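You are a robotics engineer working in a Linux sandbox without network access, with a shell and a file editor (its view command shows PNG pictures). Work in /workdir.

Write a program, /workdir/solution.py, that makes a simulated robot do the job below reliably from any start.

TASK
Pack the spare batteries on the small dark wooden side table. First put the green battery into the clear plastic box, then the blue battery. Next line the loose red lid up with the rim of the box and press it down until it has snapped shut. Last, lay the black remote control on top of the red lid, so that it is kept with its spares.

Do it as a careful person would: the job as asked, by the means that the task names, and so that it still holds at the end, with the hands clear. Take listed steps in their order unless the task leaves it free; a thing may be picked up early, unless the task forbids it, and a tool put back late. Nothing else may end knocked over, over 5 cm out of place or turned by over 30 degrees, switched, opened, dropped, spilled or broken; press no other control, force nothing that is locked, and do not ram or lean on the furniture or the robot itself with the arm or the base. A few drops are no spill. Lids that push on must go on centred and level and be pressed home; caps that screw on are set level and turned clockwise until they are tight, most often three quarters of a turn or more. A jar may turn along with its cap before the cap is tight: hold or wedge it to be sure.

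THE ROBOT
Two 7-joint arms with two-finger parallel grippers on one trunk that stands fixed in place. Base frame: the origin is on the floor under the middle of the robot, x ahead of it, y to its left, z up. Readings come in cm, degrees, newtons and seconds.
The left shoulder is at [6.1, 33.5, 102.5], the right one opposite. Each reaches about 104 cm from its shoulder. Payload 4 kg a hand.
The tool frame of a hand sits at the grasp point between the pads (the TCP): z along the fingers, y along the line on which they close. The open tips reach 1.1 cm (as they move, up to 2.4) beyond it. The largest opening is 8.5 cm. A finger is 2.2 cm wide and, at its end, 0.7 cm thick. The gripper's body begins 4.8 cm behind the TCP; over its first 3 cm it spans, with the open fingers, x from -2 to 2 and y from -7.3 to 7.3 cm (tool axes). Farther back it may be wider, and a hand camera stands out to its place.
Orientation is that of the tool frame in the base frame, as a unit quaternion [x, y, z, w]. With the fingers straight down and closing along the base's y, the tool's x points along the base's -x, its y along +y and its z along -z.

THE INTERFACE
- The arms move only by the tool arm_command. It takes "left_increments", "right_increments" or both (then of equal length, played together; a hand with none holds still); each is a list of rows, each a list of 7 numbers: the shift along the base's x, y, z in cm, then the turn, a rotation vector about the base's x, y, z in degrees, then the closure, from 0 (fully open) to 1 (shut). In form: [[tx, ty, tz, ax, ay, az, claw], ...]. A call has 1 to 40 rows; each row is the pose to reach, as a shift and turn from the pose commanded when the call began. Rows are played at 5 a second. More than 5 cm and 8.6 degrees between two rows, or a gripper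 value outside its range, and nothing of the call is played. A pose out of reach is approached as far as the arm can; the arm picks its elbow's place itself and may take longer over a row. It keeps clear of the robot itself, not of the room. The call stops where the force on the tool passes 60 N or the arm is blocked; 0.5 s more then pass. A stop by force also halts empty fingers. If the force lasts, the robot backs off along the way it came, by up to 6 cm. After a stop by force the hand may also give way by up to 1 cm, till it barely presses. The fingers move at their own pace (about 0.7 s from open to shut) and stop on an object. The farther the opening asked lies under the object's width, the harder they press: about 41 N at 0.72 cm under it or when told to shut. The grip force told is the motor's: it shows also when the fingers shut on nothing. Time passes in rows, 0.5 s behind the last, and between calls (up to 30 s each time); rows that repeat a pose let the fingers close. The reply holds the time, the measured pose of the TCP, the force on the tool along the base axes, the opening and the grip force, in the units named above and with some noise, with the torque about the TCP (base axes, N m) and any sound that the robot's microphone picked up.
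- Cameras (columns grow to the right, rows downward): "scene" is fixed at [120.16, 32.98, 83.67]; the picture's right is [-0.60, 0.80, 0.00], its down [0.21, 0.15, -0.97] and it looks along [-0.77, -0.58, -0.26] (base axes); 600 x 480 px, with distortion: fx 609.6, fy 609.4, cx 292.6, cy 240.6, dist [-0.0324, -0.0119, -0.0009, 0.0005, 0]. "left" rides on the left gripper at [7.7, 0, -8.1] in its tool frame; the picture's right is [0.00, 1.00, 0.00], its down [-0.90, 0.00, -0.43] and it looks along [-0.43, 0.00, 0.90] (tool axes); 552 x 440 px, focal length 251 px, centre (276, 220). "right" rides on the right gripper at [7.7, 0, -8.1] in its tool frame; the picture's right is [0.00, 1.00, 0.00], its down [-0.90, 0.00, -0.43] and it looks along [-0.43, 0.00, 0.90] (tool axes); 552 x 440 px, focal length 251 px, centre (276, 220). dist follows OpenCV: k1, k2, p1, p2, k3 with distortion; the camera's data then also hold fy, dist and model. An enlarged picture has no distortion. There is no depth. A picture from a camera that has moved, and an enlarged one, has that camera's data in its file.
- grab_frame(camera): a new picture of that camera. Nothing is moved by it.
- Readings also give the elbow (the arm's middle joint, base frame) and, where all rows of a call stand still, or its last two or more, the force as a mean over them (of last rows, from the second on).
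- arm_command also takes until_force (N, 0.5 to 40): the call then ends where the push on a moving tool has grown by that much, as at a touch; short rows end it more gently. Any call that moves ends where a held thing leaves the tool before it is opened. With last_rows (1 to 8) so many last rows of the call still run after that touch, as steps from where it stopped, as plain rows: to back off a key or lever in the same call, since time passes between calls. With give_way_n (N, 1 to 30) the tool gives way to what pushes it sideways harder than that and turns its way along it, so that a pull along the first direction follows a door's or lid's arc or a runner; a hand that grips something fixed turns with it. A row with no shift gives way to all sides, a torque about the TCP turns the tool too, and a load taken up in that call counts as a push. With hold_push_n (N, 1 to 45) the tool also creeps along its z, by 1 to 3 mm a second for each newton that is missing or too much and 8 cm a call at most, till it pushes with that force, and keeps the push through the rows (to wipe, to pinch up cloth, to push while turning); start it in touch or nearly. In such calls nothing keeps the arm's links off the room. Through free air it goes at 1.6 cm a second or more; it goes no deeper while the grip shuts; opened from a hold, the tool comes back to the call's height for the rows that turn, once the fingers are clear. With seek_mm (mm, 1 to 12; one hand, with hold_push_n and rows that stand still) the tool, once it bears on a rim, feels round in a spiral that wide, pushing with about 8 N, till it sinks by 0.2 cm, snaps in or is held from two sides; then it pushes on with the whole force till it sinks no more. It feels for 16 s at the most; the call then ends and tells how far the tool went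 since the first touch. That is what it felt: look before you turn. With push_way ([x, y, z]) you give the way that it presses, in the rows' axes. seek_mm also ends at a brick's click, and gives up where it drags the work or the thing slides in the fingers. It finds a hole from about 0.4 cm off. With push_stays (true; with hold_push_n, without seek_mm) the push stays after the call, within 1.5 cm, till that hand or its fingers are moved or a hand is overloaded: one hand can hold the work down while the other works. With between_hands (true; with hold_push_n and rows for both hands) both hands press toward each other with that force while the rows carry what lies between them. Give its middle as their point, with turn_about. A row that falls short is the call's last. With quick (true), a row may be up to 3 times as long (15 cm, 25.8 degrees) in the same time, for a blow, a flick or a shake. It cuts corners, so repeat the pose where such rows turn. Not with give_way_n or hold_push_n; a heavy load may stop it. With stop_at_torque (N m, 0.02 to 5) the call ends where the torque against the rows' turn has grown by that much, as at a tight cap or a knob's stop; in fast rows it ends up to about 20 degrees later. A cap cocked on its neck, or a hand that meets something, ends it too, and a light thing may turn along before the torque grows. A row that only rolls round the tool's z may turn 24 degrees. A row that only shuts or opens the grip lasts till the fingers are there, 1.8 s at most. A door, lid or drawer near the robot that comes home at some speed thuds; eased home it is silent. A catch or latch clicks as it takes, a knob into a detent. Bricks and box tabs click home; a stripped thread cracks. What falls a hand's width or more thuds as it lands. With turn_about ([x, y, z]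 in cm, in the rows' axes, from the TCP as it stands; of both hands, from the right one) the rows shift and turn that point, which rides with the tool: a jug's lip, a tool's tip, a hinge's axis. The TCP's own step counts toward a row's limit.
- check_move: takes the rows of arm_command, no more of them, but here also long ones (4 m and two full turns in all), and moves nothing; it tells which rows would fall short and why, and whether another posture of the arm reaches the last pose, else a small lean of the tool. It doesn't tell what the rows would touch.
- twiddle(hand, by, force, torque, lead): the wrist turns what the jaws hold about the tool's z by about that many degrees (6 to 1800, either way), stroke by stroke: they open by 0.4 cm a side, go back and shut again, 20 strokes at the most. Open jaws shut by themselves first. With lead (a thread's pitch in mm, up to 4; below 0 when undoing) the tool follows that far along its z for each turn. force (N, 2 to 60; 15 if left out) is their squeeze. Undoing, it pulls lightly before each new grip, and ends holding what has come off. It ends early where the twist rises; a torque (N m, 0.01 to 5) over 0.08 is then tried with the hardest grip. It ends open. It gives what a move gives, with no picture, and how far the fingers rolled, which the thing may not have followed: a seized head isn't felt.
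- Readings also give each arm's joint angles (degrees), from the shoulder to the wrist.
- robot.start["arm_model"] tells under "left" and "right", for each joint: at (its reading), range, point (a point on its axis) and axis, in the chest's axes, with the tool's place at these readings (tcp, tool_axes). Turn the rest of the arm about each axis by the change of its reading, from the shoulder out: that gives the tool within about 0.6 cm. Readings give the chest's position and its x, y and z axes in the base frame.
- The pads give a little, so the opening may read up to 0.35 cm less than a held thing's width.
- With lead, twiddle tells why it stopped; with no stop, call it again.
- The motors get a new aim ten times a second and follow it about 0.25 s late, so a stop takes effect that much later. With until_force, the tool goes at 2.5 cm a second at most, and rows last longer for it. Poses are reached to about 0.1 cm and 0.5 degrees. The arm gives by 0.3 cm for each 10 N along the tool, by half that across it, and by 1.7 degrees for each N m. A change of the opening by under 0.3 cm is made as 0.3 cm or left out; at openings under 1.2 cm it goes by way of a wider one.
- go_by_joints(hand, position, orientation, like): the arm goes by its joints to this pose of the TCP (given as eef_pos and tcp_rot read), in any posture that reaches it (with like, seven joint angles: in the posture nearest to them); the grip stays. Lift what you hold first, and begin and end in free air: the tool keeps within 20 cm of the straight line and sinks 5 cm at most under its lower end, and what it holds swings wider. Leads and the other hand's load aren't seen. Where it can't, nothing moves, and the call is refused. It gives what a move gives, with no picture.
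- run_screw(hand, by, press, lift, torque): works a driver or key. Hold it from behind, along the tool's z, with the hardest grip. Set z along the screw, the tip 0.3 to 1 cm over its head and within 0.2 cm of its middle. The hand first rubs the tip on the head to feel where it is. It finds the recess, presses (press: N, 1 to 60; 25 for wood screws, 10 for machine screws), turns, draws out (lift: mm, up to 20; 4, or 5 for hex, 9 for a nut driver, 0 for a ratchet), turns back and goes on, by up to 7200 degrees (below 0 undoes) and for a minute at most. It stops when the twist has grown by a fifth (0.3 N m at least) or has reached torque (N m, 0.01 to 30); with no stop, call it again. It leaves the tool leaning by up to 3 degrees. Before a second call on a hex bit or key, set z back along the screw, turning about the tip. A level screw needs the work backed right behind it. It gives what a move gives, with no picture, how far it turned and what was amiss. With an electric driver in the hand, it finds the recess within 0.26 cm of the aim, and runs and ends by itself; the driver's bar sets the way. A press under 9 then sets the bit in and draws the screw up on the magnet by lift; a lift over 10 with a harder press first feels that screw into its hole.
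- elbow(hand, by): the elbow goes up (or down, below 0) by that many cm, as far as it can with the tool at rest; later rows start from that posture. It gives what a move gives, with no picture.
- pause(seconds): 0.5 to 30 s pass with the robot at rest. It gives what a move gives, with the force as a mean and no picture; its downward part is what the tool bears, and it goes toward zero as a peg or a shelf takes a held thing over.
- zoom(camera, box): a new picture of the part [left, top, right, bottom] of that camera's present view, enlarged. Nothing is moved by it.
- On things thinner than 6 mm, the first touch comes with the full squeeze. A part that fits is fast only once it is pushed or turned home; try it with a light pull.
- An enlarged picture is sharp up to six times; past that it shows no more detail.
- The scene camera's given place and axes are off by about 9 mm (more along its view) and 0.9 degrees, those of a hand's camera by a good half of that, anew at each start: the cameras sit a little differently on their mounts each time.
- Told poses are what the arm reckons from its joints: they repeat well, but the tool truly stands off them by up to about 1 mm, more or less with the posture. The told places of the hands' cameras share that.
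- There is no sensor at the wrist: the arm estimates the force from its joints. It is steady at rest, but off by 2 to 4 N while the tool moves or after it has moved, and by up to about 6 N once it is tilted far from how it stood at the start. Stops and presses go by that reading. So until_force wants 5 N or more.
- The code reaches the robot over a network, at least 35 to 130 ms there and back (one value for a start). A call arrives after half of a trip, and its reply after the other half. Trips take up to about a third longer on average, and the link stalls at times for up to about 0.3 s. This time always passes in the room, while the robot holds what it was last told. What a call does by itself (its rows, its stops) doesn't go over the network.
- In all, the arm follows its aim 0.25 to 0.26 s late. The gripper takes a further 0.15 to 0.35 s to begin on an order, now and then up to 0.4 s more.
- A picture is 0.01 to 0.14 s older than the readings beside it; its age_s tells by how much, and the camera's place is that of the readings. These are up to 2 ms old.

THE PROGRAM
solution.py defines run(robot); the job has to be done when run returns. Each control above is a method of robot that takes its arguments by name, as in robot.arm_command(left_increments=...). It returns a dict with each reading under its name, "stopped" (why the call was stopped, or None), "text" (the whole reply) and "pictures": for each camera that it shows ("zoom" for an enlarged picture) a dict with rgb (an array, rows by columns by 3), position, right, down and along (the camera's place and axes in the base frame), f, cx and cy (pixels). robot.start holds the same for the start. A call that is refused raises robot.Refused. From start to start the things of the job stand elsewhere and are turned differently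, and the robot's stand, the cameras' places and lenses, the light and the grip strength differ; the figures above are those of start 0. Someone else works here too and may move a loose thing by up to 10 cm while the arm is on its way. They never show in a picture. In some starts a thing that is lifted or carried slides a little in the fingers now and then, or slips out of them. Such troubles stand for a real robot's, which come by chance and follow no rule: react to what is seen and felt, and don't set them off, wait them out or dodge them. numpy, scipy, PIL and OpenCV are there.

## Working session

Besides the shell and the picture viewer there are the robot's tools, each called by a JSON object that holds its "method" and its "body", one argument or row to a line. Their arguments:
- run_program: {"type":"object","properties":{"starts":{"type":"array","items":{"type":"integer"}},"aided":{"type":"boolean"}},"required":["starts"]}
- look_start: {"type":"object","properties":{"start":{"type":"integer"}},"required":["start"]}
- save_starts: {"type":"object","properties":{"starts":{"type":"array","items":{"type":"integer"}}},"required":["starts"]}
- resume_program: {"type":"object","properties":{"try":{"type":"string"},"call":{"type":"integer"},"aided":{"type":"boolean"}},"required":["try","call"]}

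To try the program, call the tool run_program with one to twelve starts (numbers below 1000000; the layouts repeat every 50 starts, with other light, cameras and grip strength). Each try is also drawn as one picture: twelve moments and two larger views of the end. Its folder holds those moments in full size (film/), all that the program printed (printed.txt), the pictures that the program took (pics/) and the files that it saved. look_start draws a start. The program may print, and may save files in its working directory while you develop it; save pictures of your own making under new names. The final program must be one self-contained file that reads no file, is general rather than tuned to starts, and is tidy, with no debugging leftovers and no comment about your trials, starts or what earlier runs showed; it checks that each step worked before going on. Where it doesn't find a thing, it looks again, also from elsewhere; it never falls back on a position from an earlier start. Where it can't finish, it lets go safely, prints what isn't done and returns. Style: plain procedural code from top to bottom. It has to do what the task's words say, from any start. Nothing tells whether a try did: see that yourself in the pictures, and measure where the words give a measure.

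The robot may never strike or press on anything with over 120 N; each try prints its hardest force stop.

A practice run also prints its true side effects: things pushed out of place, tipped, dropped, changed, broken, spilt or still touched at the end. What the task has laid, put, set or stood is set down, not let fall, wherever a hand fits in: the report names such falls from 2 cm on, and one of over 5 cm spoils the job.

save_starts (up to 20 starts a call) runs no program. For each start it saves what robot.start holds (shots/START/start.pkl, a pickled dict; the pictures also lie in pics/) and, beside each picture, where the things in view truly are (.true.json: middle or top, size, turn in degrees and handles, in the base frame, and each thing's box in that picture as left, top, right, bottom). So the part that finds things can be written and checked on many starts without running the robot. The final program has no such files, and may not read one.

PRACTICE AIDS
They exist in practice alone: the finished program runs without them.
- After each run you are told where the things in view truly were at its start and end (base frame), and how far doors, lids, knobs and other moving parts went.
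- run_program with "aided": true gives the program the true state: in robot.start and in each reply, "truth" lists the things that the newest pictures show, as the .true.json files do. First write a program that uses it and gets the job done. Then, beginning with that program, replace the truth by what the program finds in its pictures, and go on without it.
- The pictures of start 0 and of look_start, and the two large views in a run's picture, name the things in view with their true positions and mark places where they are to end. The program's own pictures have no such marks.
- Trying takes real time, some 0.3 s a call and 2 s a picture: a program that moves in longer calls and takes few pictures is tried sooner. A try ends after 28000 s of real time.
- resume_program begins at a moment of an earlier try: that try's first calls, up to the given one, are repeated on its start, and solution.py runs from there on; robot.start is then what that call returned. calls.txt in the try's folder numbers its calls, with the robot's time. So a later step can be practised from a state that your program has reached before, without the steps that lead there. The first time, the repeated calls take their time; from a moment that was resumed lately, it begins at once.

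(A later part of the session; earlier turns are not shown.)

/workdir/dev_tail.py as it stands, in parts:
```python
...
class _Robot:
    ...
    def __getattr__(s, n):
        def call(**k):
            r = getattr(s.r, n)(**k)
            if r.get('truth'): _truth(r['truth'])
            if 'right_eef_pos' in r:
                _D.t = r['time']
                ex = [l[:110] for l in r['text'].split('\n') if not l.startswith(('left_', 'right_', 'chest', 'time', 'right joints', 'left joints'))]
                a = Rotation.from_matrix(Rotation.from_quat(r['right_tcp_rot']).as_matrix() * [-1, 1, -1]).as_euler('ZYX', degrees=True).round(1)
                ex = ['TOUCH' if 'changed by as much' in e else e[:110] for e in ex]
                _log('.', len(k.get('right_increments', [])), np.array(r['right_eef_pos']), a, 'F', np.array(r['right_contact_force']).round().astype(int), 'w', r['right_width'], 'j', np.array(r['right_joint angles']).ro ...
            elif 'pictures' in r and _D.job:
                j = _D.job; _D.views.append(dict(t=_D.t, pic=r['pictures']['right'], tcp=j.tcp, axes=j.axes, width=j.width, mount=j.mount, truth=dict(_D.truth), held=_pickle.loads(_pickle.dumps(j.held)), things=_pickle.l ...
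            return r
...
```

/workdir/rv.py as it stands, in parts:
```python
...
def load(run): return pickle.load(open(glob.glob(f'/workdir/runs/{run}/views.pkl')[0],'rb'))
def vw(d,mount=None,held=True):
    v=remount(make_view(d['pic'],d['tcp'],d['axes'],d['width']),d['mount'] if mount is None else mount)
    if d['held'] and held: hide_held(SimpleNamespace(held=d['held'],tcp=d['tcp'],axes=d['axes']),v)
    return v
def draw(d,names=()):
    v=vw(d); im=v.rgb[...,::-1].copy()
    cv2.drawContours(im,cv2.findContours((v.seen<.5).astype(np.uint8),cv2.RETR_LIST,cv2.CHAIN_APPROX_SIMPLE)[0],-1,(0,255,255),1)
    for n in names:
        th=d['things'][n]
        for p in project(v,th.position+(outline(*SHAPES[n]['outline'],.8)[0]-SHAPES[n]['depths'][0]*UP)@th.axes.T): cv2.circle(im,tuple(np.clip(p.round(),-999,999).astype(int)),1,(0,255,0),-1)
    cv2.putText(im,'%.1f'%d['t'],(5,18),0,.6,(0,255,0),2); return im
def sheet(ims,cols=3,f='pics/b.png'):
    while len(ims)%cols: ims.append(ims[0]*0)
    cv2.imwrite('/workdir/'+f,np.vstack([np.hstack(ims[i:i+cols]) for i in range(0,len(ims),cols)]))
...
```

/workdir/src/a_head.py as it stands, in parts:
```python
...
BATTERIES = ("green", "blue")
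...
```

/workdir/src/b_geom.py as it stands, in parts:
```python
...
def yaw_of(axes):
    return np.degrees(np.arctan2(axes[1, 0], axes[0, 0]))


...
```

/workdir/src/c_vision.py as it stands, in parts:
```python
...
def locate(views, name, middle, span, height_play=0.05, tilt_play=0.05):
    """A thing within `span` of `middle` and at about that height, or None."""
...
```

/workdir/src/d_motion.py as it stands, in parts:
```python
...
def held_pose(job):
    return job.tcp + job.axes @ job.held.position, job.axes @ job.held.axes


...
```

```bash
cd /workdir && python rv.py 020_start4:179.4,181.5,183.4,160.2,158.1,163.8:lid:remote; grep -v '^ *[0-9.]* *\. ' runs/020_start4/log.txt | cut -c1-170 | sed -n 1,75p
```

```text
  11.1 > survey
  21.5 < calibrate [ 0.75  0.45 -0.71  0.21  0.43 -0.18] (0.9s)
  21.5 < locate lid [ 52.78 -15.14  49.69] yaw 91.0 tilt 1.1 m 0.99 ERR [ 0.08 -0.14  0.04] 1.0 (tilt 0) (0.3s)
  21.5 < locate green [65.83  6.07 48.28] yaw 37.7 tilt 0.0 m 0.90 ERR [-0.07  0.27 -0.12] 1.7 (tilt 0) (0.1s)
  21.5 < locate blue [55.96 -2.53 48.42] yaw 151.0 tilt 0.0 m 0.81 ERR [-0.34  0.07  0.02] 1.0 (tilt 0) (0.1s)
  21.5 < locate remote [51.02  5.11 48.53] yaw 173.9 tilt 0.0 m 0.75 ERR [-0.28  0.01 -0.27] 0.9 (tilt 0) (0.2s)
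  21.5 < locate box [ 70.49 -15.44  53.11] yaw 80.2 tilt 0.0 m 0.99 ERR [0.09 0.06 0.01] 1.2 (tilt 0) (0.2s)
  21.5 > pack_battery green
  21.5  > take green
  21.5   < plan_grip cost 0.37 [65.68  5.96 49.67] [-142.   10.    0.] open 2.8 (0.0s)
  25.7   < locate green [65.82  5.71 48.29] yaw 37.1 tilt 0.0 m 1.00 ERR [-0.08 -0.09 -0.11] 1.1 (tilt 0) (0.0s)
  35.3  > put box
  35.3   < plan_into_box cost 0.80 [ 70.68 -13.7   50.17] [170.   8.  -7.] open 2.1 (0.2s)
  38.7   < locate box [ 70.45 -15.42  53.22] yaw 80.1 tilt 0.0 m 0.99 ERR [0.05 0.08 0.12] 1.1 (tilt 0) (0.1s)
  49.9  > find green
  52.6   < locate green [ 70.79 -13.45  48.6 ] yaw 172.1 tilt 0.0 m 0.97 ERR [-0.11  0.05 -0.2 ] 1.1 (tilt 0) (0.0s)
  52.6   < locate box [ 70.39 -15.48  53.16] yaw 79.9 tilt 0.0 m 0.99 ERR [-0.01  0.02  0.06] 0.9 (tilt 0) (0.1s)
  52.6 > pack_battery blue
  52.6  > take blue
  52.6   < plan_grip cost 0.20 [55.96 -2.53 49.6 ] [151.   0.   0.] open 2.8 (0.0s)
  54.8   < locate blue [55.98 -2.37 48.43] yaw 150.4 tilt 0.0 m 1.00 ERR [-0.32  0.23  0.03] 0.4 (tilt 0) (0.0s)
  64.6  > put box
  64.6   < plan_into_box cost 0.76 [ 70.08 -17.23  49.9 ] [170.   0.   7.] open 2.1 (0.1s)
  68.3   < locate box [ 70.4  -15.44  53.2 ] yaw 80.6 tilt 0.0 m 0.97 ERR [0.   0.06 0.1 ] 1.6 (tilt 0) (0.1s)
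  79.8  > find blue
  82.7   < locate blue [ 70.27 -17.66  48.91] yaw -8.6 tilt 0.0 m 1.00 ERR [-0.13  0.04  0.11] 0.4 (tilt 0) (0.0s)
  82.7   < locate box [ 70.34 -15.51  53.12] yaw 80.0 tilt 0.0 m 0.99 ERR [-0.06 -0.01  0.02] 1.0 (tilt 0) (0.1s)
  82.7 > put_lid_on
  82.7  > draw_box_nearer
  82.7   < plan_pinch cost 1.25 [ 48.76 -15.18  51.79] [91.  1.  1.] open 2.2 (0.0s)
  82.7  > find lid
  86.3   < locate lid [ 52.71 -15.    49.76] yaw 90.7 tilt 1.1 m 1.00 ERR [ 0.01 -0.    0.11] 0.7 (tilt 0) (0.2s)
  86.3   < locate box [ 70.5  -15.3   53.08] yaw 79.8 tilt 0.0 m 0.98 ERR [ 0.1   0.2  -0.02] 0.8 (tilt 0) (0.1s)
  86.3  > pinch_lid
  86.3   < plan_pinch cost 1.37 [ 48.66 -15.05  51.8 ] [91.  0.  0.] open 2.2 (0.0s)
  88.9   < locate lid [ 52.63 -15.03  49.76] yaw 90.8 tilt 0.7 m 1.00 ERR [-0.07 -0.03  0.11] 0.8 (tilt 0) (0.1s)
  95.8   < plan_pinch cost 1.09 [ 48.58 -15.09  51.72] [91.  0.  0.] open 2.2 (0.0s)
  97.3   < locate lid [ 52.69 -14.96  49.71] yaw 91.1 tilt 1.1 m 1.00 ERR [-0.01  0.04  0.06] 1.1 (tilt 0) (0.1s)
 105.3  > seat_lid
 108.1   < locate box [ 70.38 -15.45  53.08] yaw 80.1 tilt 0.0 m 1.00 ERR [-0.02  0.05 -0.02] 1.1 (tilt 0) (0.1s)
 119.1  > find lid
 122.5   < locate lid [ 70.81 -15.6   53.98] yaw 80.2 tilt 3.0 m 1.00 ERR [0.01 0.1  0.03] 1.2 (tilt 0) (0.1s)
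 122.5  > nudge_lid
 133.2  > find lid
 137.7   < locate lid [ 69.39 -15.49  54.06] yaw 80.7 tilt 2.3 m 1.00 ERR [-0.11  0.11  0.11] 0.7 (tilt 0) (0.1s)
 137.7 > snap_lid
 140.3  < locate lid [ 69.53 -15.55  54.03] yaw 80.6 tilt 0.8 m 1.00 ERR [0.03 0.05 0.08] 0.6 (tilt 0) (0.1s)
 155.6 > lay_remote
 155.6  > find remote
 160.2   < locate remote [50.94  5.18 49.25] yaw 174.0 tilt 0.0 m 0.78 ERR [-0.36  0.08  0.45] 1.0 (tilt 0) (0.2s)
 160.2  > take remote
 160.2   < plan_grip cost 0.37 [50.94  5.18 49.89] [174.   0.   0.] open 6.8 (0.1s)
 163.8   < locate remote [51.32  5.1  49.12] yaw 174.0 tilt 0.0 m 0.86 ERR [0.02 0.   0.32] 1.0 (tilt 0) (0.1s)
 175.1  > put lid
 175.1   < plan_onto_lid cost 0.44 [ 69.53 -15.55  56.48] [-99.   0.   0.] open 6.2 (0.0s)
 179.4   < locate None (0.1s)
 179.4   > find lid
 183.4    < locate lid [ 69.77 -15.44  54.01] yaw 80.6 tilt 0.2 m 0.71 ERR [0.07 0.06 0.26] 0.6 (tilt 0) (0.2s)
 183.4    < locate None (0.4s)
 183.4    < locate None (0.4s)
 183.4    < locate lid [ 69.12 -15.67  54.82] yaw 80.6 tilt 18.8 m 0.71 ERR [-0.58 -0.17  1.07] 0.6 (tilt 0) (0.3s)
 183.4   < plan_onto_lid cost 0.10 [ 69.77 -15.44  56.46] [-99.   0.   0.] open 6.2 (0.0s)
 186.7   < locate None (0.1s)
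 186.7   > find lid
 191.1    < locate lid [ 69.65 -15.43  53.97] yaw 80.6 tilt 3.6 m 0.78 ERR [-0.05  0.07  0.22] 0.6 (tilt 0) (0.2s)
 191.1   < plan_onto_lid cost 0.10 [ 69.65 -15.43  56.42] [-99.   0.   0.] open 6.2 (0.0s)
 193.2   < locate lid [ 69.7  -15.43  53.97] yaw 80.5 tilt 0.0 m 0.55 ERR [0.   0.07 0.22] 0.5 (tilt 0) (0.1s)
 200.9  > find remote
 203.6   < locate remote [ 69.81 -15.6   55.46] yaw 80.1 tilt 0.0 m 1.00 ERR [ 0.11 -0.   -0.14] 0.1 (tilt 0) (0.1s)
 203.6 end {'box': (array([ 69.7, -15.5,  53.1]), -100.0, 0), 'remote': (array([ 69.7, -15.6,  55.6]), 80.0, 0), 'lid': (array([ 69.7 , -15.5 ,  53.75]), -100.0, 0), 'bat
```

View /workdir/pics/b.png

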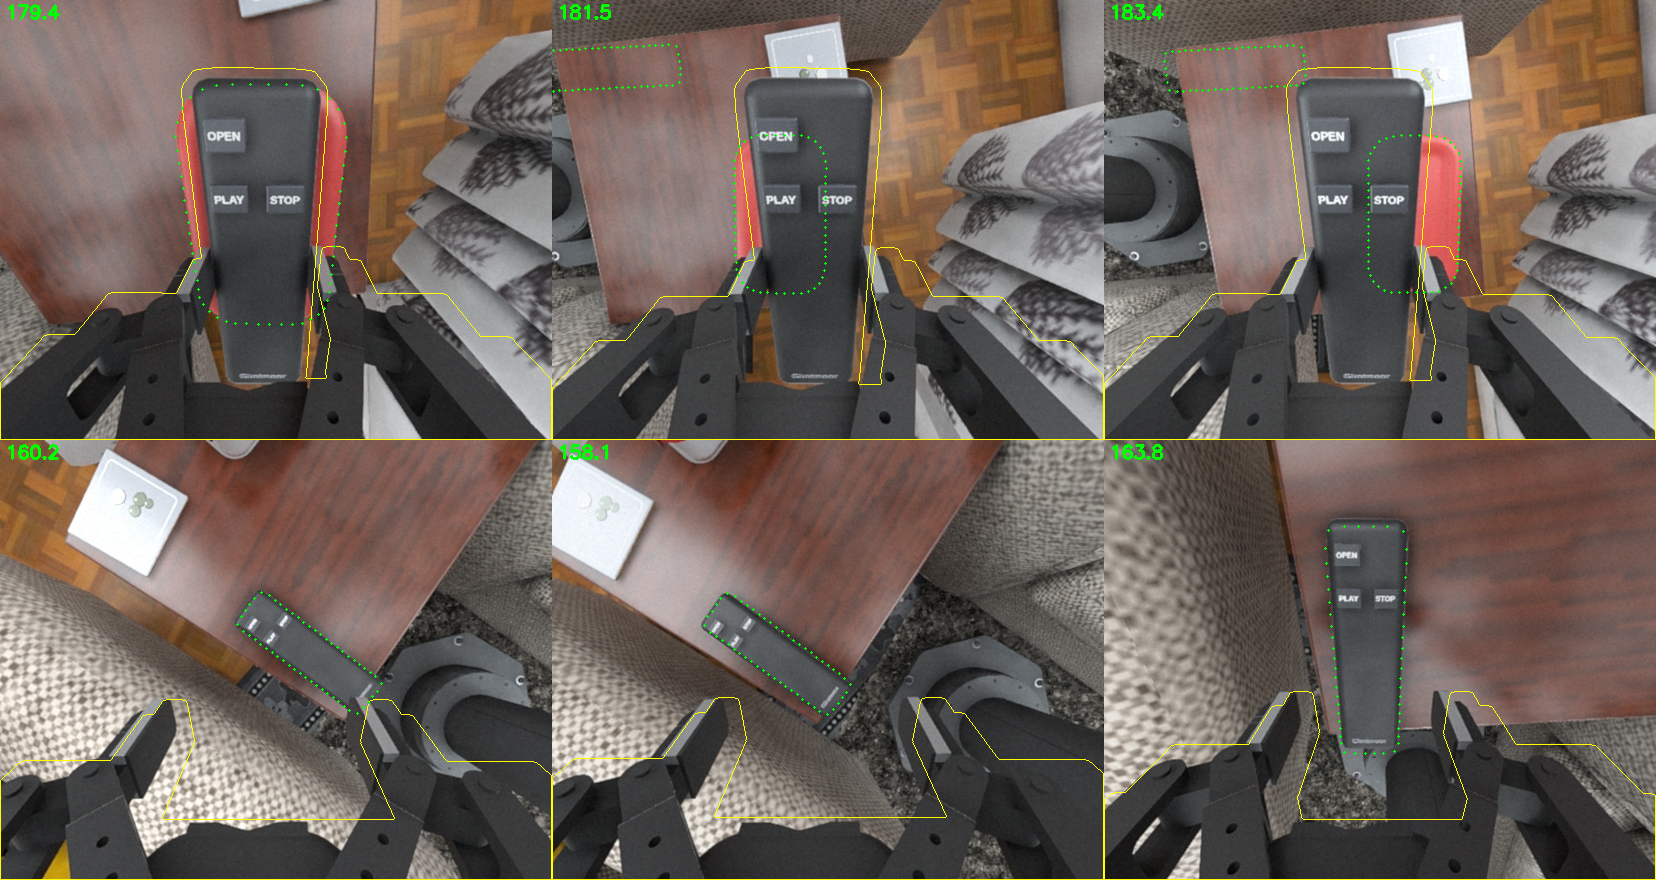

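```bash
cd /workdir && cat > t1.py <<'E'
from rv import *
for run in ('020_start4','020_start0','020_start18'):
    V=load(run); o=[]
    for d in V:
        p=d['pic']; A=np.array([p['right'],p['down'],p['along']]).T
        loc=d['axes'].T@A; pos=(np.array(p['position'])-d['tcp'])@d['axes']
        o.append(np.r_[d['t'],pos,Rotation.from_matrix(loc).as_euler('xyz',degrees=True),p.get('age_s',-1)])
    o=np.array(o); m=np.median(o,axis=0); dev=o-m
    print(run,m,list(V[0]['pic'].keys()))
    print(' '.join('%.0f:%.2f/%.2f'%(a[0],np.linalg.norm(b[1:4]),np.linalg.norm(b[4:7])) for a,b in zip(o,dev)))
E
python t1.py
```

```text
020_start4 [108.1    7.75  -0.09  -8.27 -25.47  -0.03  89.93   0.09] ['position', 'right', 'down', 'along', 'f', 'cx', 'cy', 'age_s', 'rgb']
12:0.02/0.06 14:0.05/0.08 17:0.03/0.16 19:0.07/0.19 22:0.06/0.05 26:0.05/0.07 39:0.10/0.14 51:0.03/0.12 53:0.09/0.12 55:0.08/0.08 68:0.02/0.10 81:0.04/0.09 83:0.02/0.14 85:0.04/0.04 86:0.02/0.10 89:0.03/0.06 97:0.05/0.10 108:0.05/0.13 121:0.02/0.04 122:0.03/0.10 136:0.04/0.13 138:0.01/0.05 140:0.04/0.06 158:0.06/0.25 160:0.02/0.09 164:0.03/0.03 179:0.06/0.10 182:0.11/0.13 183:0.02/0.09 187:0.03/0.08 189:0.01/0.00 191:0.02/0.06 193:0.04/0.14 202:0.09/0.18 204:0.02/0.07
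020_start0 [177.4    7.76  -0.1   -8.26 -25.53   0.02  90.02   0.03] ['position', 'right', 'down', 'along', 'f', 'cx', 'cy', 'age_s', 'rgb']
12:0.02/0.08 15:0.04/0.06 18:0.01/0.14 21:0.01/0.16 23:0.07/0.11 27:0.04/0.12 42:0.07/0.13 56:0.01/0.04 58:0.02/0.06 60:0.08/0.10 76:0.02/0.11 89:0.06/0.09 90:0.05/0.18 93:0.03/0.07 94:0.05/0.06 97:0.05/0.13 106:0.03/0.17 118:0.07/0.09 130:0.06/0.10 132:0.05/0.08 134:0.03/0.08 152:0.09/0.17 153:0.05/0.11 155:0.02/0.06 173:0.05/0.09 175:0.04/0.12 177:0.06/0.15 181:0.07/0.10 183:0.06/0.09 185:0.09/0.06 189:0.05/0.16 191:0.19/0.25 193:0.02/0.08 197:0.06/0.13 199:0.03/0.10 201:0.08/0.08 203:0.04/0.13 204:0.06/0.11 207:0.03/0.03 210:0.04/0.15 213:0.02/0.10 215:0.05/0.16 217:0.03/0.13 220:0.08/0.16 223:0.04/0.05 225:0.05/0.06 228:0.02/0.12 230:0.04/0.14 233:0.06/0.07 236:0.03/0.08 240:0.03/0.02 242:0.03/0.09 244:0.05/0.07
020_start18 [133.7    7.75  -0.1   -8.27 -25.53   0.03  90.05   0.04] ['position', 'right', 'down', 'along', 'f', 'cx', 'cy', 'age_s', 'rgb']
10:0.03/0.11 12:0.02/0.17 15:0.04/0.05 17:0.08/0.15 19:0.08/0.13 23:0.02/0.06 38:0.06/0.21 51:0.09/0.15 52:0.04/0.07 55:0.01/0.13 71:0.04/0.23 84:0.04/0.02 86:0.03/0.11 89:0.01/0.05 97:0.04/0.14 99:0.02/0.03 103:0.02/0.05 111:0.01/0.04 113:0.01/0.07 117:0.03/0.11 129:0.06/0.08 131:0.03/0.04 132:0.07/0.07 134:0.12/0.14 137:0.06/0.06 145:0.00/0.11 156:0.02/0.05 157:0.04/0.09 159:0.03/0.03 168:0.07/0.14 179:0.02/0.07 193:0.02/0.08 195:0.08/0.09 197:0.11/0.03 215:0.04/0.07 216:0.29/0.21 218:0.05/0.04 233:0.11/0.09 236:0.01/0.06 238:0.04/0.17 241:0.16/0.20 248:0.07/0.22 250:0.07/0.12 252:0.13/0.15 256:0.07/0.12 264:0.03/0.13 266:0.03/0.05
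```

```bash
cd /workdir && sed -i "s/if not l.startswith(('left_', 'right_', 'chest', 'time', 'right joints', 'left joints'))/if not l.strip().startswith(('left_', 'right_', 'chest', 'time', 'right joints', 'left joints'))/" dev_tail.py; sed 's/right joints allow.*//' runs/020_start18/log.txt | awk '$1>155 && $1<218' | cut -c1-150; sed 's/right joints allow.*//' runs/020_start4/log.txt | awk '$1>88 && $1<120' | cut -c1-150
```

```text
 155.7   . 4 [ 68.27 -17.17  65.36] [-90.8  19.9  -0.1] F [-0.4, -0.4, -2.0] w 8.52 j [-36  62  20  46  75] 
 157.1   . 3 [ 59.16 -17.21  65.37] [-90.5  20.    0.5] F [-0.6, 0.2, -2.5] w 8.52 j [-33  86  22  29  70] 
 157.1   < locate lid [ 64.78 -15.23  49.64] yaw 86.6 tilt 1.0 m 1.00 ERR [-0.02 -0.13 -0.01] -0.4 (tilt 0) (0.1s)
 157.1   < locate box [ 78.63 -20.85  52.99] yaw 113.9 tilt 0.0 m 0.99 ERR [ 0.03 -0.25 -0.11] -0.1 (tilt 0) (0.1s)
 157.1  > pinch_lid
 157.1   < plan_pinch cost 0.45 [ 60.73 -14.99  51.68] [-93.   0.   0.] open 2.2 (0.0s)
 159.2   . 5 [ 64.78 -15.14  55.52] [-93.4  -0.   -0.3] F [-1.2, 0.0, -2.4] w 0.0 j [-17  60  24  42  56] 
 159.2   < locate lid [ 64.76 -15.31  49.6 ] yaw 86.6 tilt 0.2 m 1.00 ERR [-0.04 -0.21 -0.05] -0.4 (tilt 0) (0.1s)
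 160.2   . 1 [ 64.87 -15.3   55.73] [-93.4   0.2   0.2] F [-1.2, 0.2, -2.4] w 0.0 j [-16  61  25  41  55] 
 162.6   . 7 [ 64.6  -15.35  52.23] [-93.4  -0.   -0.2] F [-1.0, 0.1, -1.8] w 0.0 j [-16  58  25  41  56] 
 164.8   . 12 [ 64.74 -15.35  51.68] [-93.4  -0.1  -0.1] F [-0.3, -0.5, -1.5] w 0.0 j [-16  58  25  41  56] 
 166.2   . 4 [ 64.7  -15.35  55.6 ] [-93.4  -0.1  -0.1] F [0.4, 0.6, -2.5] w 0.0 j [-16  61  25  42  56] 
 166.2   < plan_pinch cost 0.34 [ 60.72 -15.07  51.7 ] [-93.   0.   0.] open 2.2 (0.0s)
 167.9   . 5 [ 60.72 -14.99  56.72] [-93.4  -0.1  -0.1] F [-0.2, 1.3, -2.4] w 2.2 j [-15  72  25  36  51] 
 167.9   < locate lid [ 64.81 -15.34  49.65] yaw 86.8 tilt 0.7 m 1.00 ERR [ 0.01 -0.24 -0.  ] -0.2 (tilt 0) (0.1s)
 168.9   . 1 [ 60.74 -15.13  56.7 ] [-93.4  -0.1  -0.1] F [-0.3, 1.2, -2.5] w 2.2 j [-15  72  25  35  52] 
 171.6   . 10 [ 60.73 -15.08  51.97] [-92.9   0.1   0.2] F [-0.8, 0.3, -1.7] w 2.2 j [-14  69  26  32  52] 
 172.3   . 1 [ 60.85 -15.15  51.82] [-93.4  -0.   -0.2] F [-0.4, 0.6, -1.4] w 2.2 j [-14  68  26  34  52] 
 173.1   . 1 [ 60.78 -15.08  51.7 ] [-93.4  -0.   -0.2] F [-0.6, 0.5, -1.2] w 2.2 j [-14  68  26  33  52] 
 174.5   . 1 [ 60.78 -15.06  51.7 ] [-93.3   0.    0.2] F [0.5, 0.5, 1.1] w 1.2 j [-14  69  26  33  51] 
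 176.3   . 6 [ 60.83 -15.11  59.33] [-93.4   0.    0. ] F [0.3, -0.2, -1.7] w 1.2 j [-15  74  25  37  52] 
 176.3  > seat_lid
 179.1   . 11 [ 77.   -23.69  58.86] [-65.8   0.2   6.8] F [-0.8, -0.3, -2.6] w 1.2 j [-27  39  31  53  96] 
 179.1   < locate box [ 78.67 -20.81  52.99] yaw 113.9 tilt 0.0 m 0.91 ERR [ 0.07 -0.21 -0.11] -0.1 (tilt 0) (0.2s)
 181.0   . 4 [ 73.73 -23.04  58.99] [-65.8   0.2   7.4] F [1.0, -1.5, -3.1] w 1.2 j [-25  52  32  44  91] 
 182.0   . 2 [ 73.78 -22.99  57.71] [-65.8  -0.5   7.7] F [0.7, 0.4, -2.5] w 1.2 j [-24  52  33  43  90] 
 182.8   . 1 [ 73.64 -23.01  57.67] [-65.3   0.1   7.2] F [1.0, 0.8, -2.9] w 1.2 j [-25  51  32  44  92] 
 183.6   . 1 [ 73.75 -22.98  57.79] [-65.8   0.1   7.2] F [0.6, 0.2, -1.9] w 1.2 j [-25  51  32  44  91] 
 185.4   . 6 [ 73.62 -22.99  56.39] [-65.8  -0.5   7.5] F [-0.2, -0.8, -2.1] w 1.2 j [-24  51  33  42  90] 
 187.0   . 5 [ 74.59 -22.67  56.53] [-65.8  -0.1   7.3] F [-1.5, -0.4, -1.9] w 1.2 j [-25  47  32  45  92] 
 188.8   . 6 [ 75.1  -22.35  56.14] [-65.8   0.1   1.8] F [-0.6, -0.2, -1.3] w 1.2 j [-26  32  30  59  97] 
 189.9   . 1 [ 75.1  -22.36  56.16] [-65.8   0.1   1.8] F [-0.4, 0.1, -1.3] w 1.8 j [-26  32  30  59  97] 
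 191.1   . 3 [ 75.1  -22.49  59.3 ] [-65.8   0.1   1.8] F [1.4, -0.8, -1.9] w 1.8 j [-26  35  30  60  96] 
 191.1  > find lid
 193.3   . 8 [ 81.56 -24.82  69.92] [-125.9   19.9   -0.2] F [0.3, -0.1, -2.4] w 8.52 j [-28  37  14  54  52] 
 194.7   . 3 [ 74.25 -19.54  69.84] [-125.7   20.     0.4] F [-0.2, -0.3, -2.1] w 8.52 j [-28  64  16  37  42] 
 194.7   < locate lid [ 79.04 -20.52  53.84] yaw 113.9 tilt 0.2 m 1.00 ERR [ 0.04 -0.12 -0.11] -0.1 (tilt 0) (0.2s)
 194.7 > snap_lid
 196.6  . 5 [ 78.68 -20.67  58.97] [-155.6    9.9   -0.4] F [0.6, 0.3, -2.4] w 0.0 j [-12  36  11  49  13] 
 196.6  < locate lid [ 79.   -20.54  53.84] yaw 113.9 tilt 0.4 m 1.00 ERR [ 0.   -0.14 -0.11] -0.1 (tilt 0) (0.1s)
 197.6  . 1 [ 78.69 -20.74  59.  ] [-156.     9.9    0.1] F [-0.8, -0.5, -2.1] w 0.0 j [-11  37  11  48  12] 
 199.3  . 5 [ 78.5  -20.66  56.68] [-155.5   10.1    0.1] F [-0.6, -0.5, -3.0] w 0.0 j [-11  36  11  47  13] 
 201.6  . 9 [ 78.61 -20.67  56.05] [-155.5   10.1    0.1] F [-0.9, -0.5, -0.6] w 0.0 j [-11  34  11  47  13] 
 205.2  . 15 [ 79.8  -20.5   55.87] [-155.7   10.8    0.3] F [-16.4, -1.7, 46.5] w 0.0 j [-11  29  11  50  14] 
 207.9  . 10 [ 78.57 -20.67  55.95] [-155.5   10.3    0.2] F [2.2, 0.5, -0.6] w 0.0 j [-11  35  11  47  13] 
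 208.7  . 1 [ 78.47 -20.7   56.58] [-155.5   10.1    0.1] F [0.0, -0.5, -0.6] w 0.0 j [-11  36  11  47  13] 
 211.2  . 9 [ 78.58 -20.69  55.94] [-155.5   10.1    0.1] F [-1.0, -0.1, -0.6] w 0.0 j [-11  34  11  47  13] 
 212.4  . 3 [ 78.48 -20.73  59.21] [-155.5   10.1    0.1] F [0.2, 0.0, -3.0] w 0.0 j [-11  38  10  48  13] 
 212.4 > lay_remote
 212.4  > find remote
 214.9   . 8 [63.41 -0.54 64.57] [-155.7   10.     0. ] F [1.2, -0.6, -2.2] w 8.52 j [ -4  68   9  34 -12] 
 216.2   . 3 [58.75  7.42 64.44] [-175.9   20.2    0. ] F [1.1, -1.9, -2.9] w 8.52 j [ 14  76   1  22 -44] 
 216.2   < locate remote [60.77  3.27 48.38] yaw 17.1 tilt 0.0 m 0.89 ERR [ 0.07 -0.03 -0.42] 0.1 (tilt 0) (0.2s)
 216.2  > take remote
 216.2   < plan_grip cost 0.17 [60.77  3.27 49.03] [-163.    0.    0.] open 6.8 (0.0s)
  88.9   . 8 [ 52.73 -15.07  55.7 ] [90.8  0.   0. ] F [-0.8, -0.6, -0.1] w 0.0 j [ 16  90 -40  24 -77] 
  88.9   < locate lid [ 52.63 -15.03  49.76] yaw 90.8 tilt 0.7 m 1.00 ERR [-0.07 -0.03  0.11] 0.8 (tilt 0) (0.1s)
  89.8   . 1 [ 52.61 -14.98  55.8 ] [90.8  0.2  0. ] F [0.1, -0.3, -0.2] w 0.0 j [ 16  91 -40  24 -77] 
  91.8   . 7 [ 52.63 -15.05  52.38] [90.8  0.2  0. ] F [-1.1, -1.5, -0.2] w 0.0 j [ 14  88 -41  22 -77] 
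  94.2   . 12 [ 52.65 -15.03  51.67] [90.8  0.2  0. ] F [-0.8, 0.1, 0.7] w 0.0 j [ 14  88 -41  21 -77] 
  95.8   . 5 [ 52.56 -15.02  55.78] [90.8  0.2  0. ] F [-0.9, 1.2, 0.3] w 0.0 j [ 16  91 -40  24 -77] 
  95.8   < plan_pinch cost 1.09 [ 48.58 -15.09  51.72] [91.  0.  0.] open 2.2 (0.0s)
  97.3   . 5 [ 48.59 -15.11  56.67] [90.8 -0.2 -0.3] F [-0.1, -1.5, -0.9] w 2.19 j [ 12 100 -42  16 -74] 
  97.3   < locate lid [ 52.69 -14.96  49.71] yaw 91.1 tilt 1.1 m 1.00 ERR [-0.01  0.04  0.06] 1.1 (tilt 0) (0.1s)
  98.3   . 1 [ 48.62 -15.06  56.68] [91.3  0.1  0.2] F [0.1, -0.1, 0.0] w 2.19 j [ 12  99 -42  18 -75] 
 100.9   . 10 [ 48.66 -14.99  52.05] [90.8 -0.2 -0.2] F [-0.2, -0.5, 0.7] w 2.19 j [  9  96 -43  13 -73] 
 101.6   . 1 [ 48.63 -15.11  51.72] [91.3  0.1  0.2] F [-0.1, 0.0, 0.6] w 2.19 j [ 10  95 -43  14 -73] 
 102.4   . 1 [ 48.63 -15.06  51.71] [90.8  0.1  0.2] F [0.4, -0.1, -0.2] w 2.19 j [ 10  95 -43  14 -74] 
 103.6   . 1 [ 48.65 -15.06  51.75] [90.8  0.1  0.1] F [0.0, -1.5, 2.5] w 1.19 j [ 10  95 -43  14 -74] 
 105.3   . 6 [ 48.59 -14.95  59.31] [90.8  0.1  0.2] F [-0.1, -0.5, -0.1] w 1.19 j [ 14 100 -42  20 -76] 
 105.3  > seat_lid
 108.1   . 11 [ 68.42 -12.94  59.09] [80.3 -0.4 -7.4] F [-0.8, -1.1, -0.9] w 1.19 j [ 30  63 -40  41 -97] 
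 108.1   < locate box [ 70.38 -15.45  53.08] yaw 80.1 tilt 0.0 m 1.00 ERR [-0.02  0.05 -0.02] 1.1 (tilt 0) (0.1s)
 109.7   . 4 [ 64.96 -14.53  59.03] [79.7 -0.1 -7. ] F [0.0, -0.1, -2.7] w 1.19 j [ 27  73 -41  35 -93] 
 110.8   . 2 [ 65.02 -14.73  57.71] [79.6 -0.3 -6.7] F [0.3, -0.4, -1.1] w 1.19 j [ 27  72 -41  35 -92] 
 111.6   . 1 [ 65.04 -14.65  57.82] [79.6 -0.3 -7.3] F [-0.5, 0.2, -0.9] w 1.19 j [ 26  72 -41  34 -92] 
 113.4   . 6 [ 64.95 -14.64  56.49] [79.6 -0.7 -6.9] F [0.6, -0.3, -0.2] w 1.19 j [ 26  71 -42  34 -92] 
 115.0   . 5 [ 65.95 -14.75  56.56] [79.8 -0.  -6.8] F [-1.0, -0.1, -0.8] w 1.19 j [ 27  68 -41  36 -93] 
 116.7   . 6 [ 66.51 -14.96  56.23] [79.7 -0.3 -1.6] F [-0.2, 0.5, -1.6] w 1.19 j [ 28  60 -39  46 -95] 
 117.9   . 1 [ 66.5  -14.95  56.21] [79.7 -0.3 -1.6] F [-0.3, 0.5, -1.4] w 1.84 j [ 28  60 -39  46 -95] 
 119.1   . 3 [ 66.5  -14.87  59.47] [79.7 -0.3 -1.6] F [0.2, -1.2, -1.1] w 1.81 j [ 28  62 -38  47 -95] 
 119.1  > find lid
```

```bash
cd /workdir && sed 's/right joints allow.*//' runs/020_start18/log.txt | awk '$1>131 && $1<155' | cut -c1-150; sed 's/right joints allow.*//' runs/020_start0/log.txt | awk '$1>96 && $1<116' | cut -c1-150
```

```text
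 132.3   . 4 [ 65.59 -19.26  65.48] [-163.5   10.3   -0.4] F [-0.3, 0.1, -2.1] w 8.52 j [-3 82  3 25  2] 
 133.7   . 3 [ 63.06 -10.65  65.26] [-163.6    9.6    0.2] F [-0.2, 0.1, -1.6] w 8.52 j [ 0 80  1 26 -7] 
 133.7   < locate lid [ 63.59 -15.11  49.52] yaw 89.5 tilt 0.2 m 1.00 ERR [-0.01 -0.11 -0.13] -0.5 (tilt 0) (0.1s)
 133.7   < locate box [ 78.64 -20.83  52.99] yaw 114.0 tilt 0.0 m 0.96 ERR [ 0.04 -0.23 -0.11] 0.0 (tilt 0) (0.1s)
 133.7  > pinch_lid
 133.7   < plan_pinch cost 0.72 [ 59.54 -15.07  51.56] [-91.   0.   0.] open 2.2 (0.0s)
 137.1   . 12 [ 63.58 -15.05  55.58] [-90.8   0.2  -0. ] F [0.6, -0.3, -1.8] w 0.0 j [-18  64  27  40  56] 
 137.1   < locate lid [ 63.58 -15.18  49.56] yaw 89.3 tilt 1.1 m 1.00 ERR [-0.02 -0.18 -0.09] -0.7 (tilt 0) (0.1s)
 138.1   . 1 [ 63.56 -15.2   55.44] [-90.3   0.2  -0. ] F [0.4, -0.1, -1.9] w 0.0 j [-18  64  27  40  56] 
 140.1   . 7 [ 63.58 -15.26  52.25] [-91.   -0.3   0. ] F [-0.3, -0.1, -0.9] w 0.0 j [-17  61  27  39  56] 
 142.2   . 12 [ 63.62 -15.23  51.7 ] [-90.8  -0.3   0. ] F [-0.6, -0.4, -1.2] w 0.0 j [-17  61  27  39  56] 
 143.6   . 4 [ 63.51 -15.14  55.47] [-90.8  -0.3   0. ] F [0.1, 0.3, -1.7] w 0.0 j [-17  64  27  40  55] 
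 143.6   < plan_pinch cost 0.31 [ 59.53 -15.14  51.8 ] [-91.   0.   0.] open 2.2 (0.0s)
 145.4   . 5 [ 59.6  -15.19  56.77] [-90.4   0.2  -0.1] F [-0.6, -1.4, -0.8] w 2.2 j [-16  75  28  34  52] 
 145.4   < locate lid [ 63.75 -15.2   49.71] yaw 89.9 tilt 1.8 m 1.00 ERR [ 0.05 -0.2   0.06] -0.1 (tilt 0) (0.1s)
 146.4   . 1 [ 59.67 -15.14  56.87] [-90.4  -0.3   0. ] F [-0.8, -0.9, -1.2] w 2.2 j [-16  75  28  34  52] 
 149.0   . 10 [ 59.7  -15.2   52.06] [-89.8   0.2  -0.1] F [-0.8, -0.9, -1.3] w 2.2 j [-15  71  29  32  52] 
 149.8   . 1 [ 59.68 -15.19  51.88] [-90.4  -0.3   0. ] F [-0.3, -0.5, -0.8] w 2.2 j [-14  71  28  32  52] 
 151.2   . 1 [ 59.67 -15.17  51.91] [-90.4  -0.3  -0.2] F [-0.5, -0.4, 0.4] w 0.36 j [-14  71  28  32  52] 
 152.2   . 1 [ 59.66 -15.14  51.95] [-90.4  -0.3   0. ] F [-0.2, -0.3, -0.5] w 2.2 j [-14  71  28  32  52] 
 153.8   . 5 [ 59.65 -15.21  59.28] [-90.4  -0.3  -0.2] F [-1.5, 0.2, -1.9] w 2.2 j [-16  76  28  36  52] 
 153.8  > find lid
  97.1   . 11 [ 58.41 -15.03  55.7 ] [90.3  0.   0. ] F [-0.7, 0.5, 0.1] w 0.0 j [ 22  78 -40  34 -80] 
  97.1   < locate lid [ 58.36 -15.1   49.7 ] yaw 90.6 tilt 0.8 m 1.00 ERR [-0.04 -0.1   0.05] 0.6 (tilt 0) (0.1s)
  98.1   . 1 [ 58.33 -15.11  55.66] [90.3  0.   0. ] F [-1.1, 1.0, -0.6] w 0.0 j [ 22  79 -40  34 -80] 
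 100.1   . 7 [ 58.41 -15.14  52.46] [90.6 -0.   0.2] F [-0.9, -0.5, 0.2] w 0.0 j [ 21  76 -41  33 -79] 
 102.7   . 12 [ 58.46 -15.09  51.7 ] [90.8 -0.   0.2] F [-0.8, -0.6, -0.3] w 0.0 j [ 21  75 -41  32 -79] 
 104.1   . 4 [ 58.24 -15.14  55.69] [90.8 -0.   0.2] F [-1.0, 1.1, -0.9] w 0.0 j [ 22  79 -40  34 -79] 
 104.1   < plan_pinch cost 0.33 [ 54.31 -15.14  51.75] [91.  0.  0.] open 2.2 (0.0s)
 105.7   . 5 [ 54.42 -15.13  56.76] [90.6  0.  -0.2] F [-0.3, 0.5, -0.4] w 2.2 j [ 19  88 -42  28 -76] 
 105.7   < locate lid [ 58.39 -15.07  49.72] yaw 90.6 tilt 0.4 m 1.00 ERR [-0.11 -0.07  0.07] 0.6 (tilt 0) (0.1s)
 106.7   . 1 [ 54.28 -15.04  56.75] [90.6  0.   0. ] F [-0.2, 0.3, -0.5] w 2.2 j [ 19  88 -42  28 -77] 
 109.3   . 10 [ 54.37 -15.19  52.01] [90.2  0.  -0.2] F [-0.7, 1.3, 0.7] w 2.2 j [ 17  84 -43  25 -76] 
 110.0   . 1 [ 54.29 -15.11  51.72] [90.6  0.  -0.2] F [-0.1, 0.0, -0.3] w 2.2 j [ 17  84 -43  25 -76] 
 110.8   . 1 [ 54.29 -15.12  51.71] [90.6  0.  -0.2] F [0.0, 0.0, -0.2] w 2.2 j [ 17  84 -43  25 -76] 
 111.6   . 1 [ 54.41 -15.16  51.75] [90.6 -0.   0.5] F [-1.0, 0.0, -0.4] w 2.2 j [ 18  84 -43  26 -76] 
 113.0   . 1 [ 54.42 -15.11  51.76] [90.6 -0.2  0.5] F [-0.8, 0.0, 0.0] w 1.21 j [ 18  84 -43  26 -76] 
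 114.8   . 6 [ 54.34 -15.17  59.45] [90.6 -0.   0.5] F [-0.5, 0.6, -0.5] w 1.21 j [ 21  89 -40  31 -77] 
 114.8  > seat_lid
```

```bash
cd /workdir && cat > t2.py <<'E'
from rv import *
ims=[]
for run in sys.argv[1:]:
    for d in load(run):
        if d['held'] and d['held'].name in BATTERIES:
            job=SimpleNamespace(held=d['held'],tcp=d['tcp'],axes=d['axes']); v=vw(d,held=False)
            p,a=held_pose(job); th=locate([v],d['held'].name,p,3,0.5)
            print(run,d['t'],d['held'].width,None if th is None else ((th.position-p)@d['axes'],round(th.match,2),round(yaw_of(th.axes)-yaw_of(a))))
            ims.append(draw(d)[130:400,140:410])
sheet(ims,min(6,len(ims)))
E
python t2.py 020_start4 020_start0 020_start18
```

```text
020_start4 38.7 1.4 (array([ 0.55, -0.23,  0.52]), np.float64(1.0), -179)
020_start4 68.3 1.4 None
020_start0 42.3 5.0 (array([ 0.4 , -0.66, -0.27]), np.float64(1.0), 180)
020_start0 76.3 5.0 (array([-0.4 ,  0.24,  0.76]), np.float64(0.67), 181)
020_start18 37.9 5.0 (array([ 0.33, -0.63, -0.08]), np.float64(1.0), 177)
020_start18 71.2 5.0 (array([ 0.5 , -0.69, -0.41]), np.float64(1.0), 179)
```

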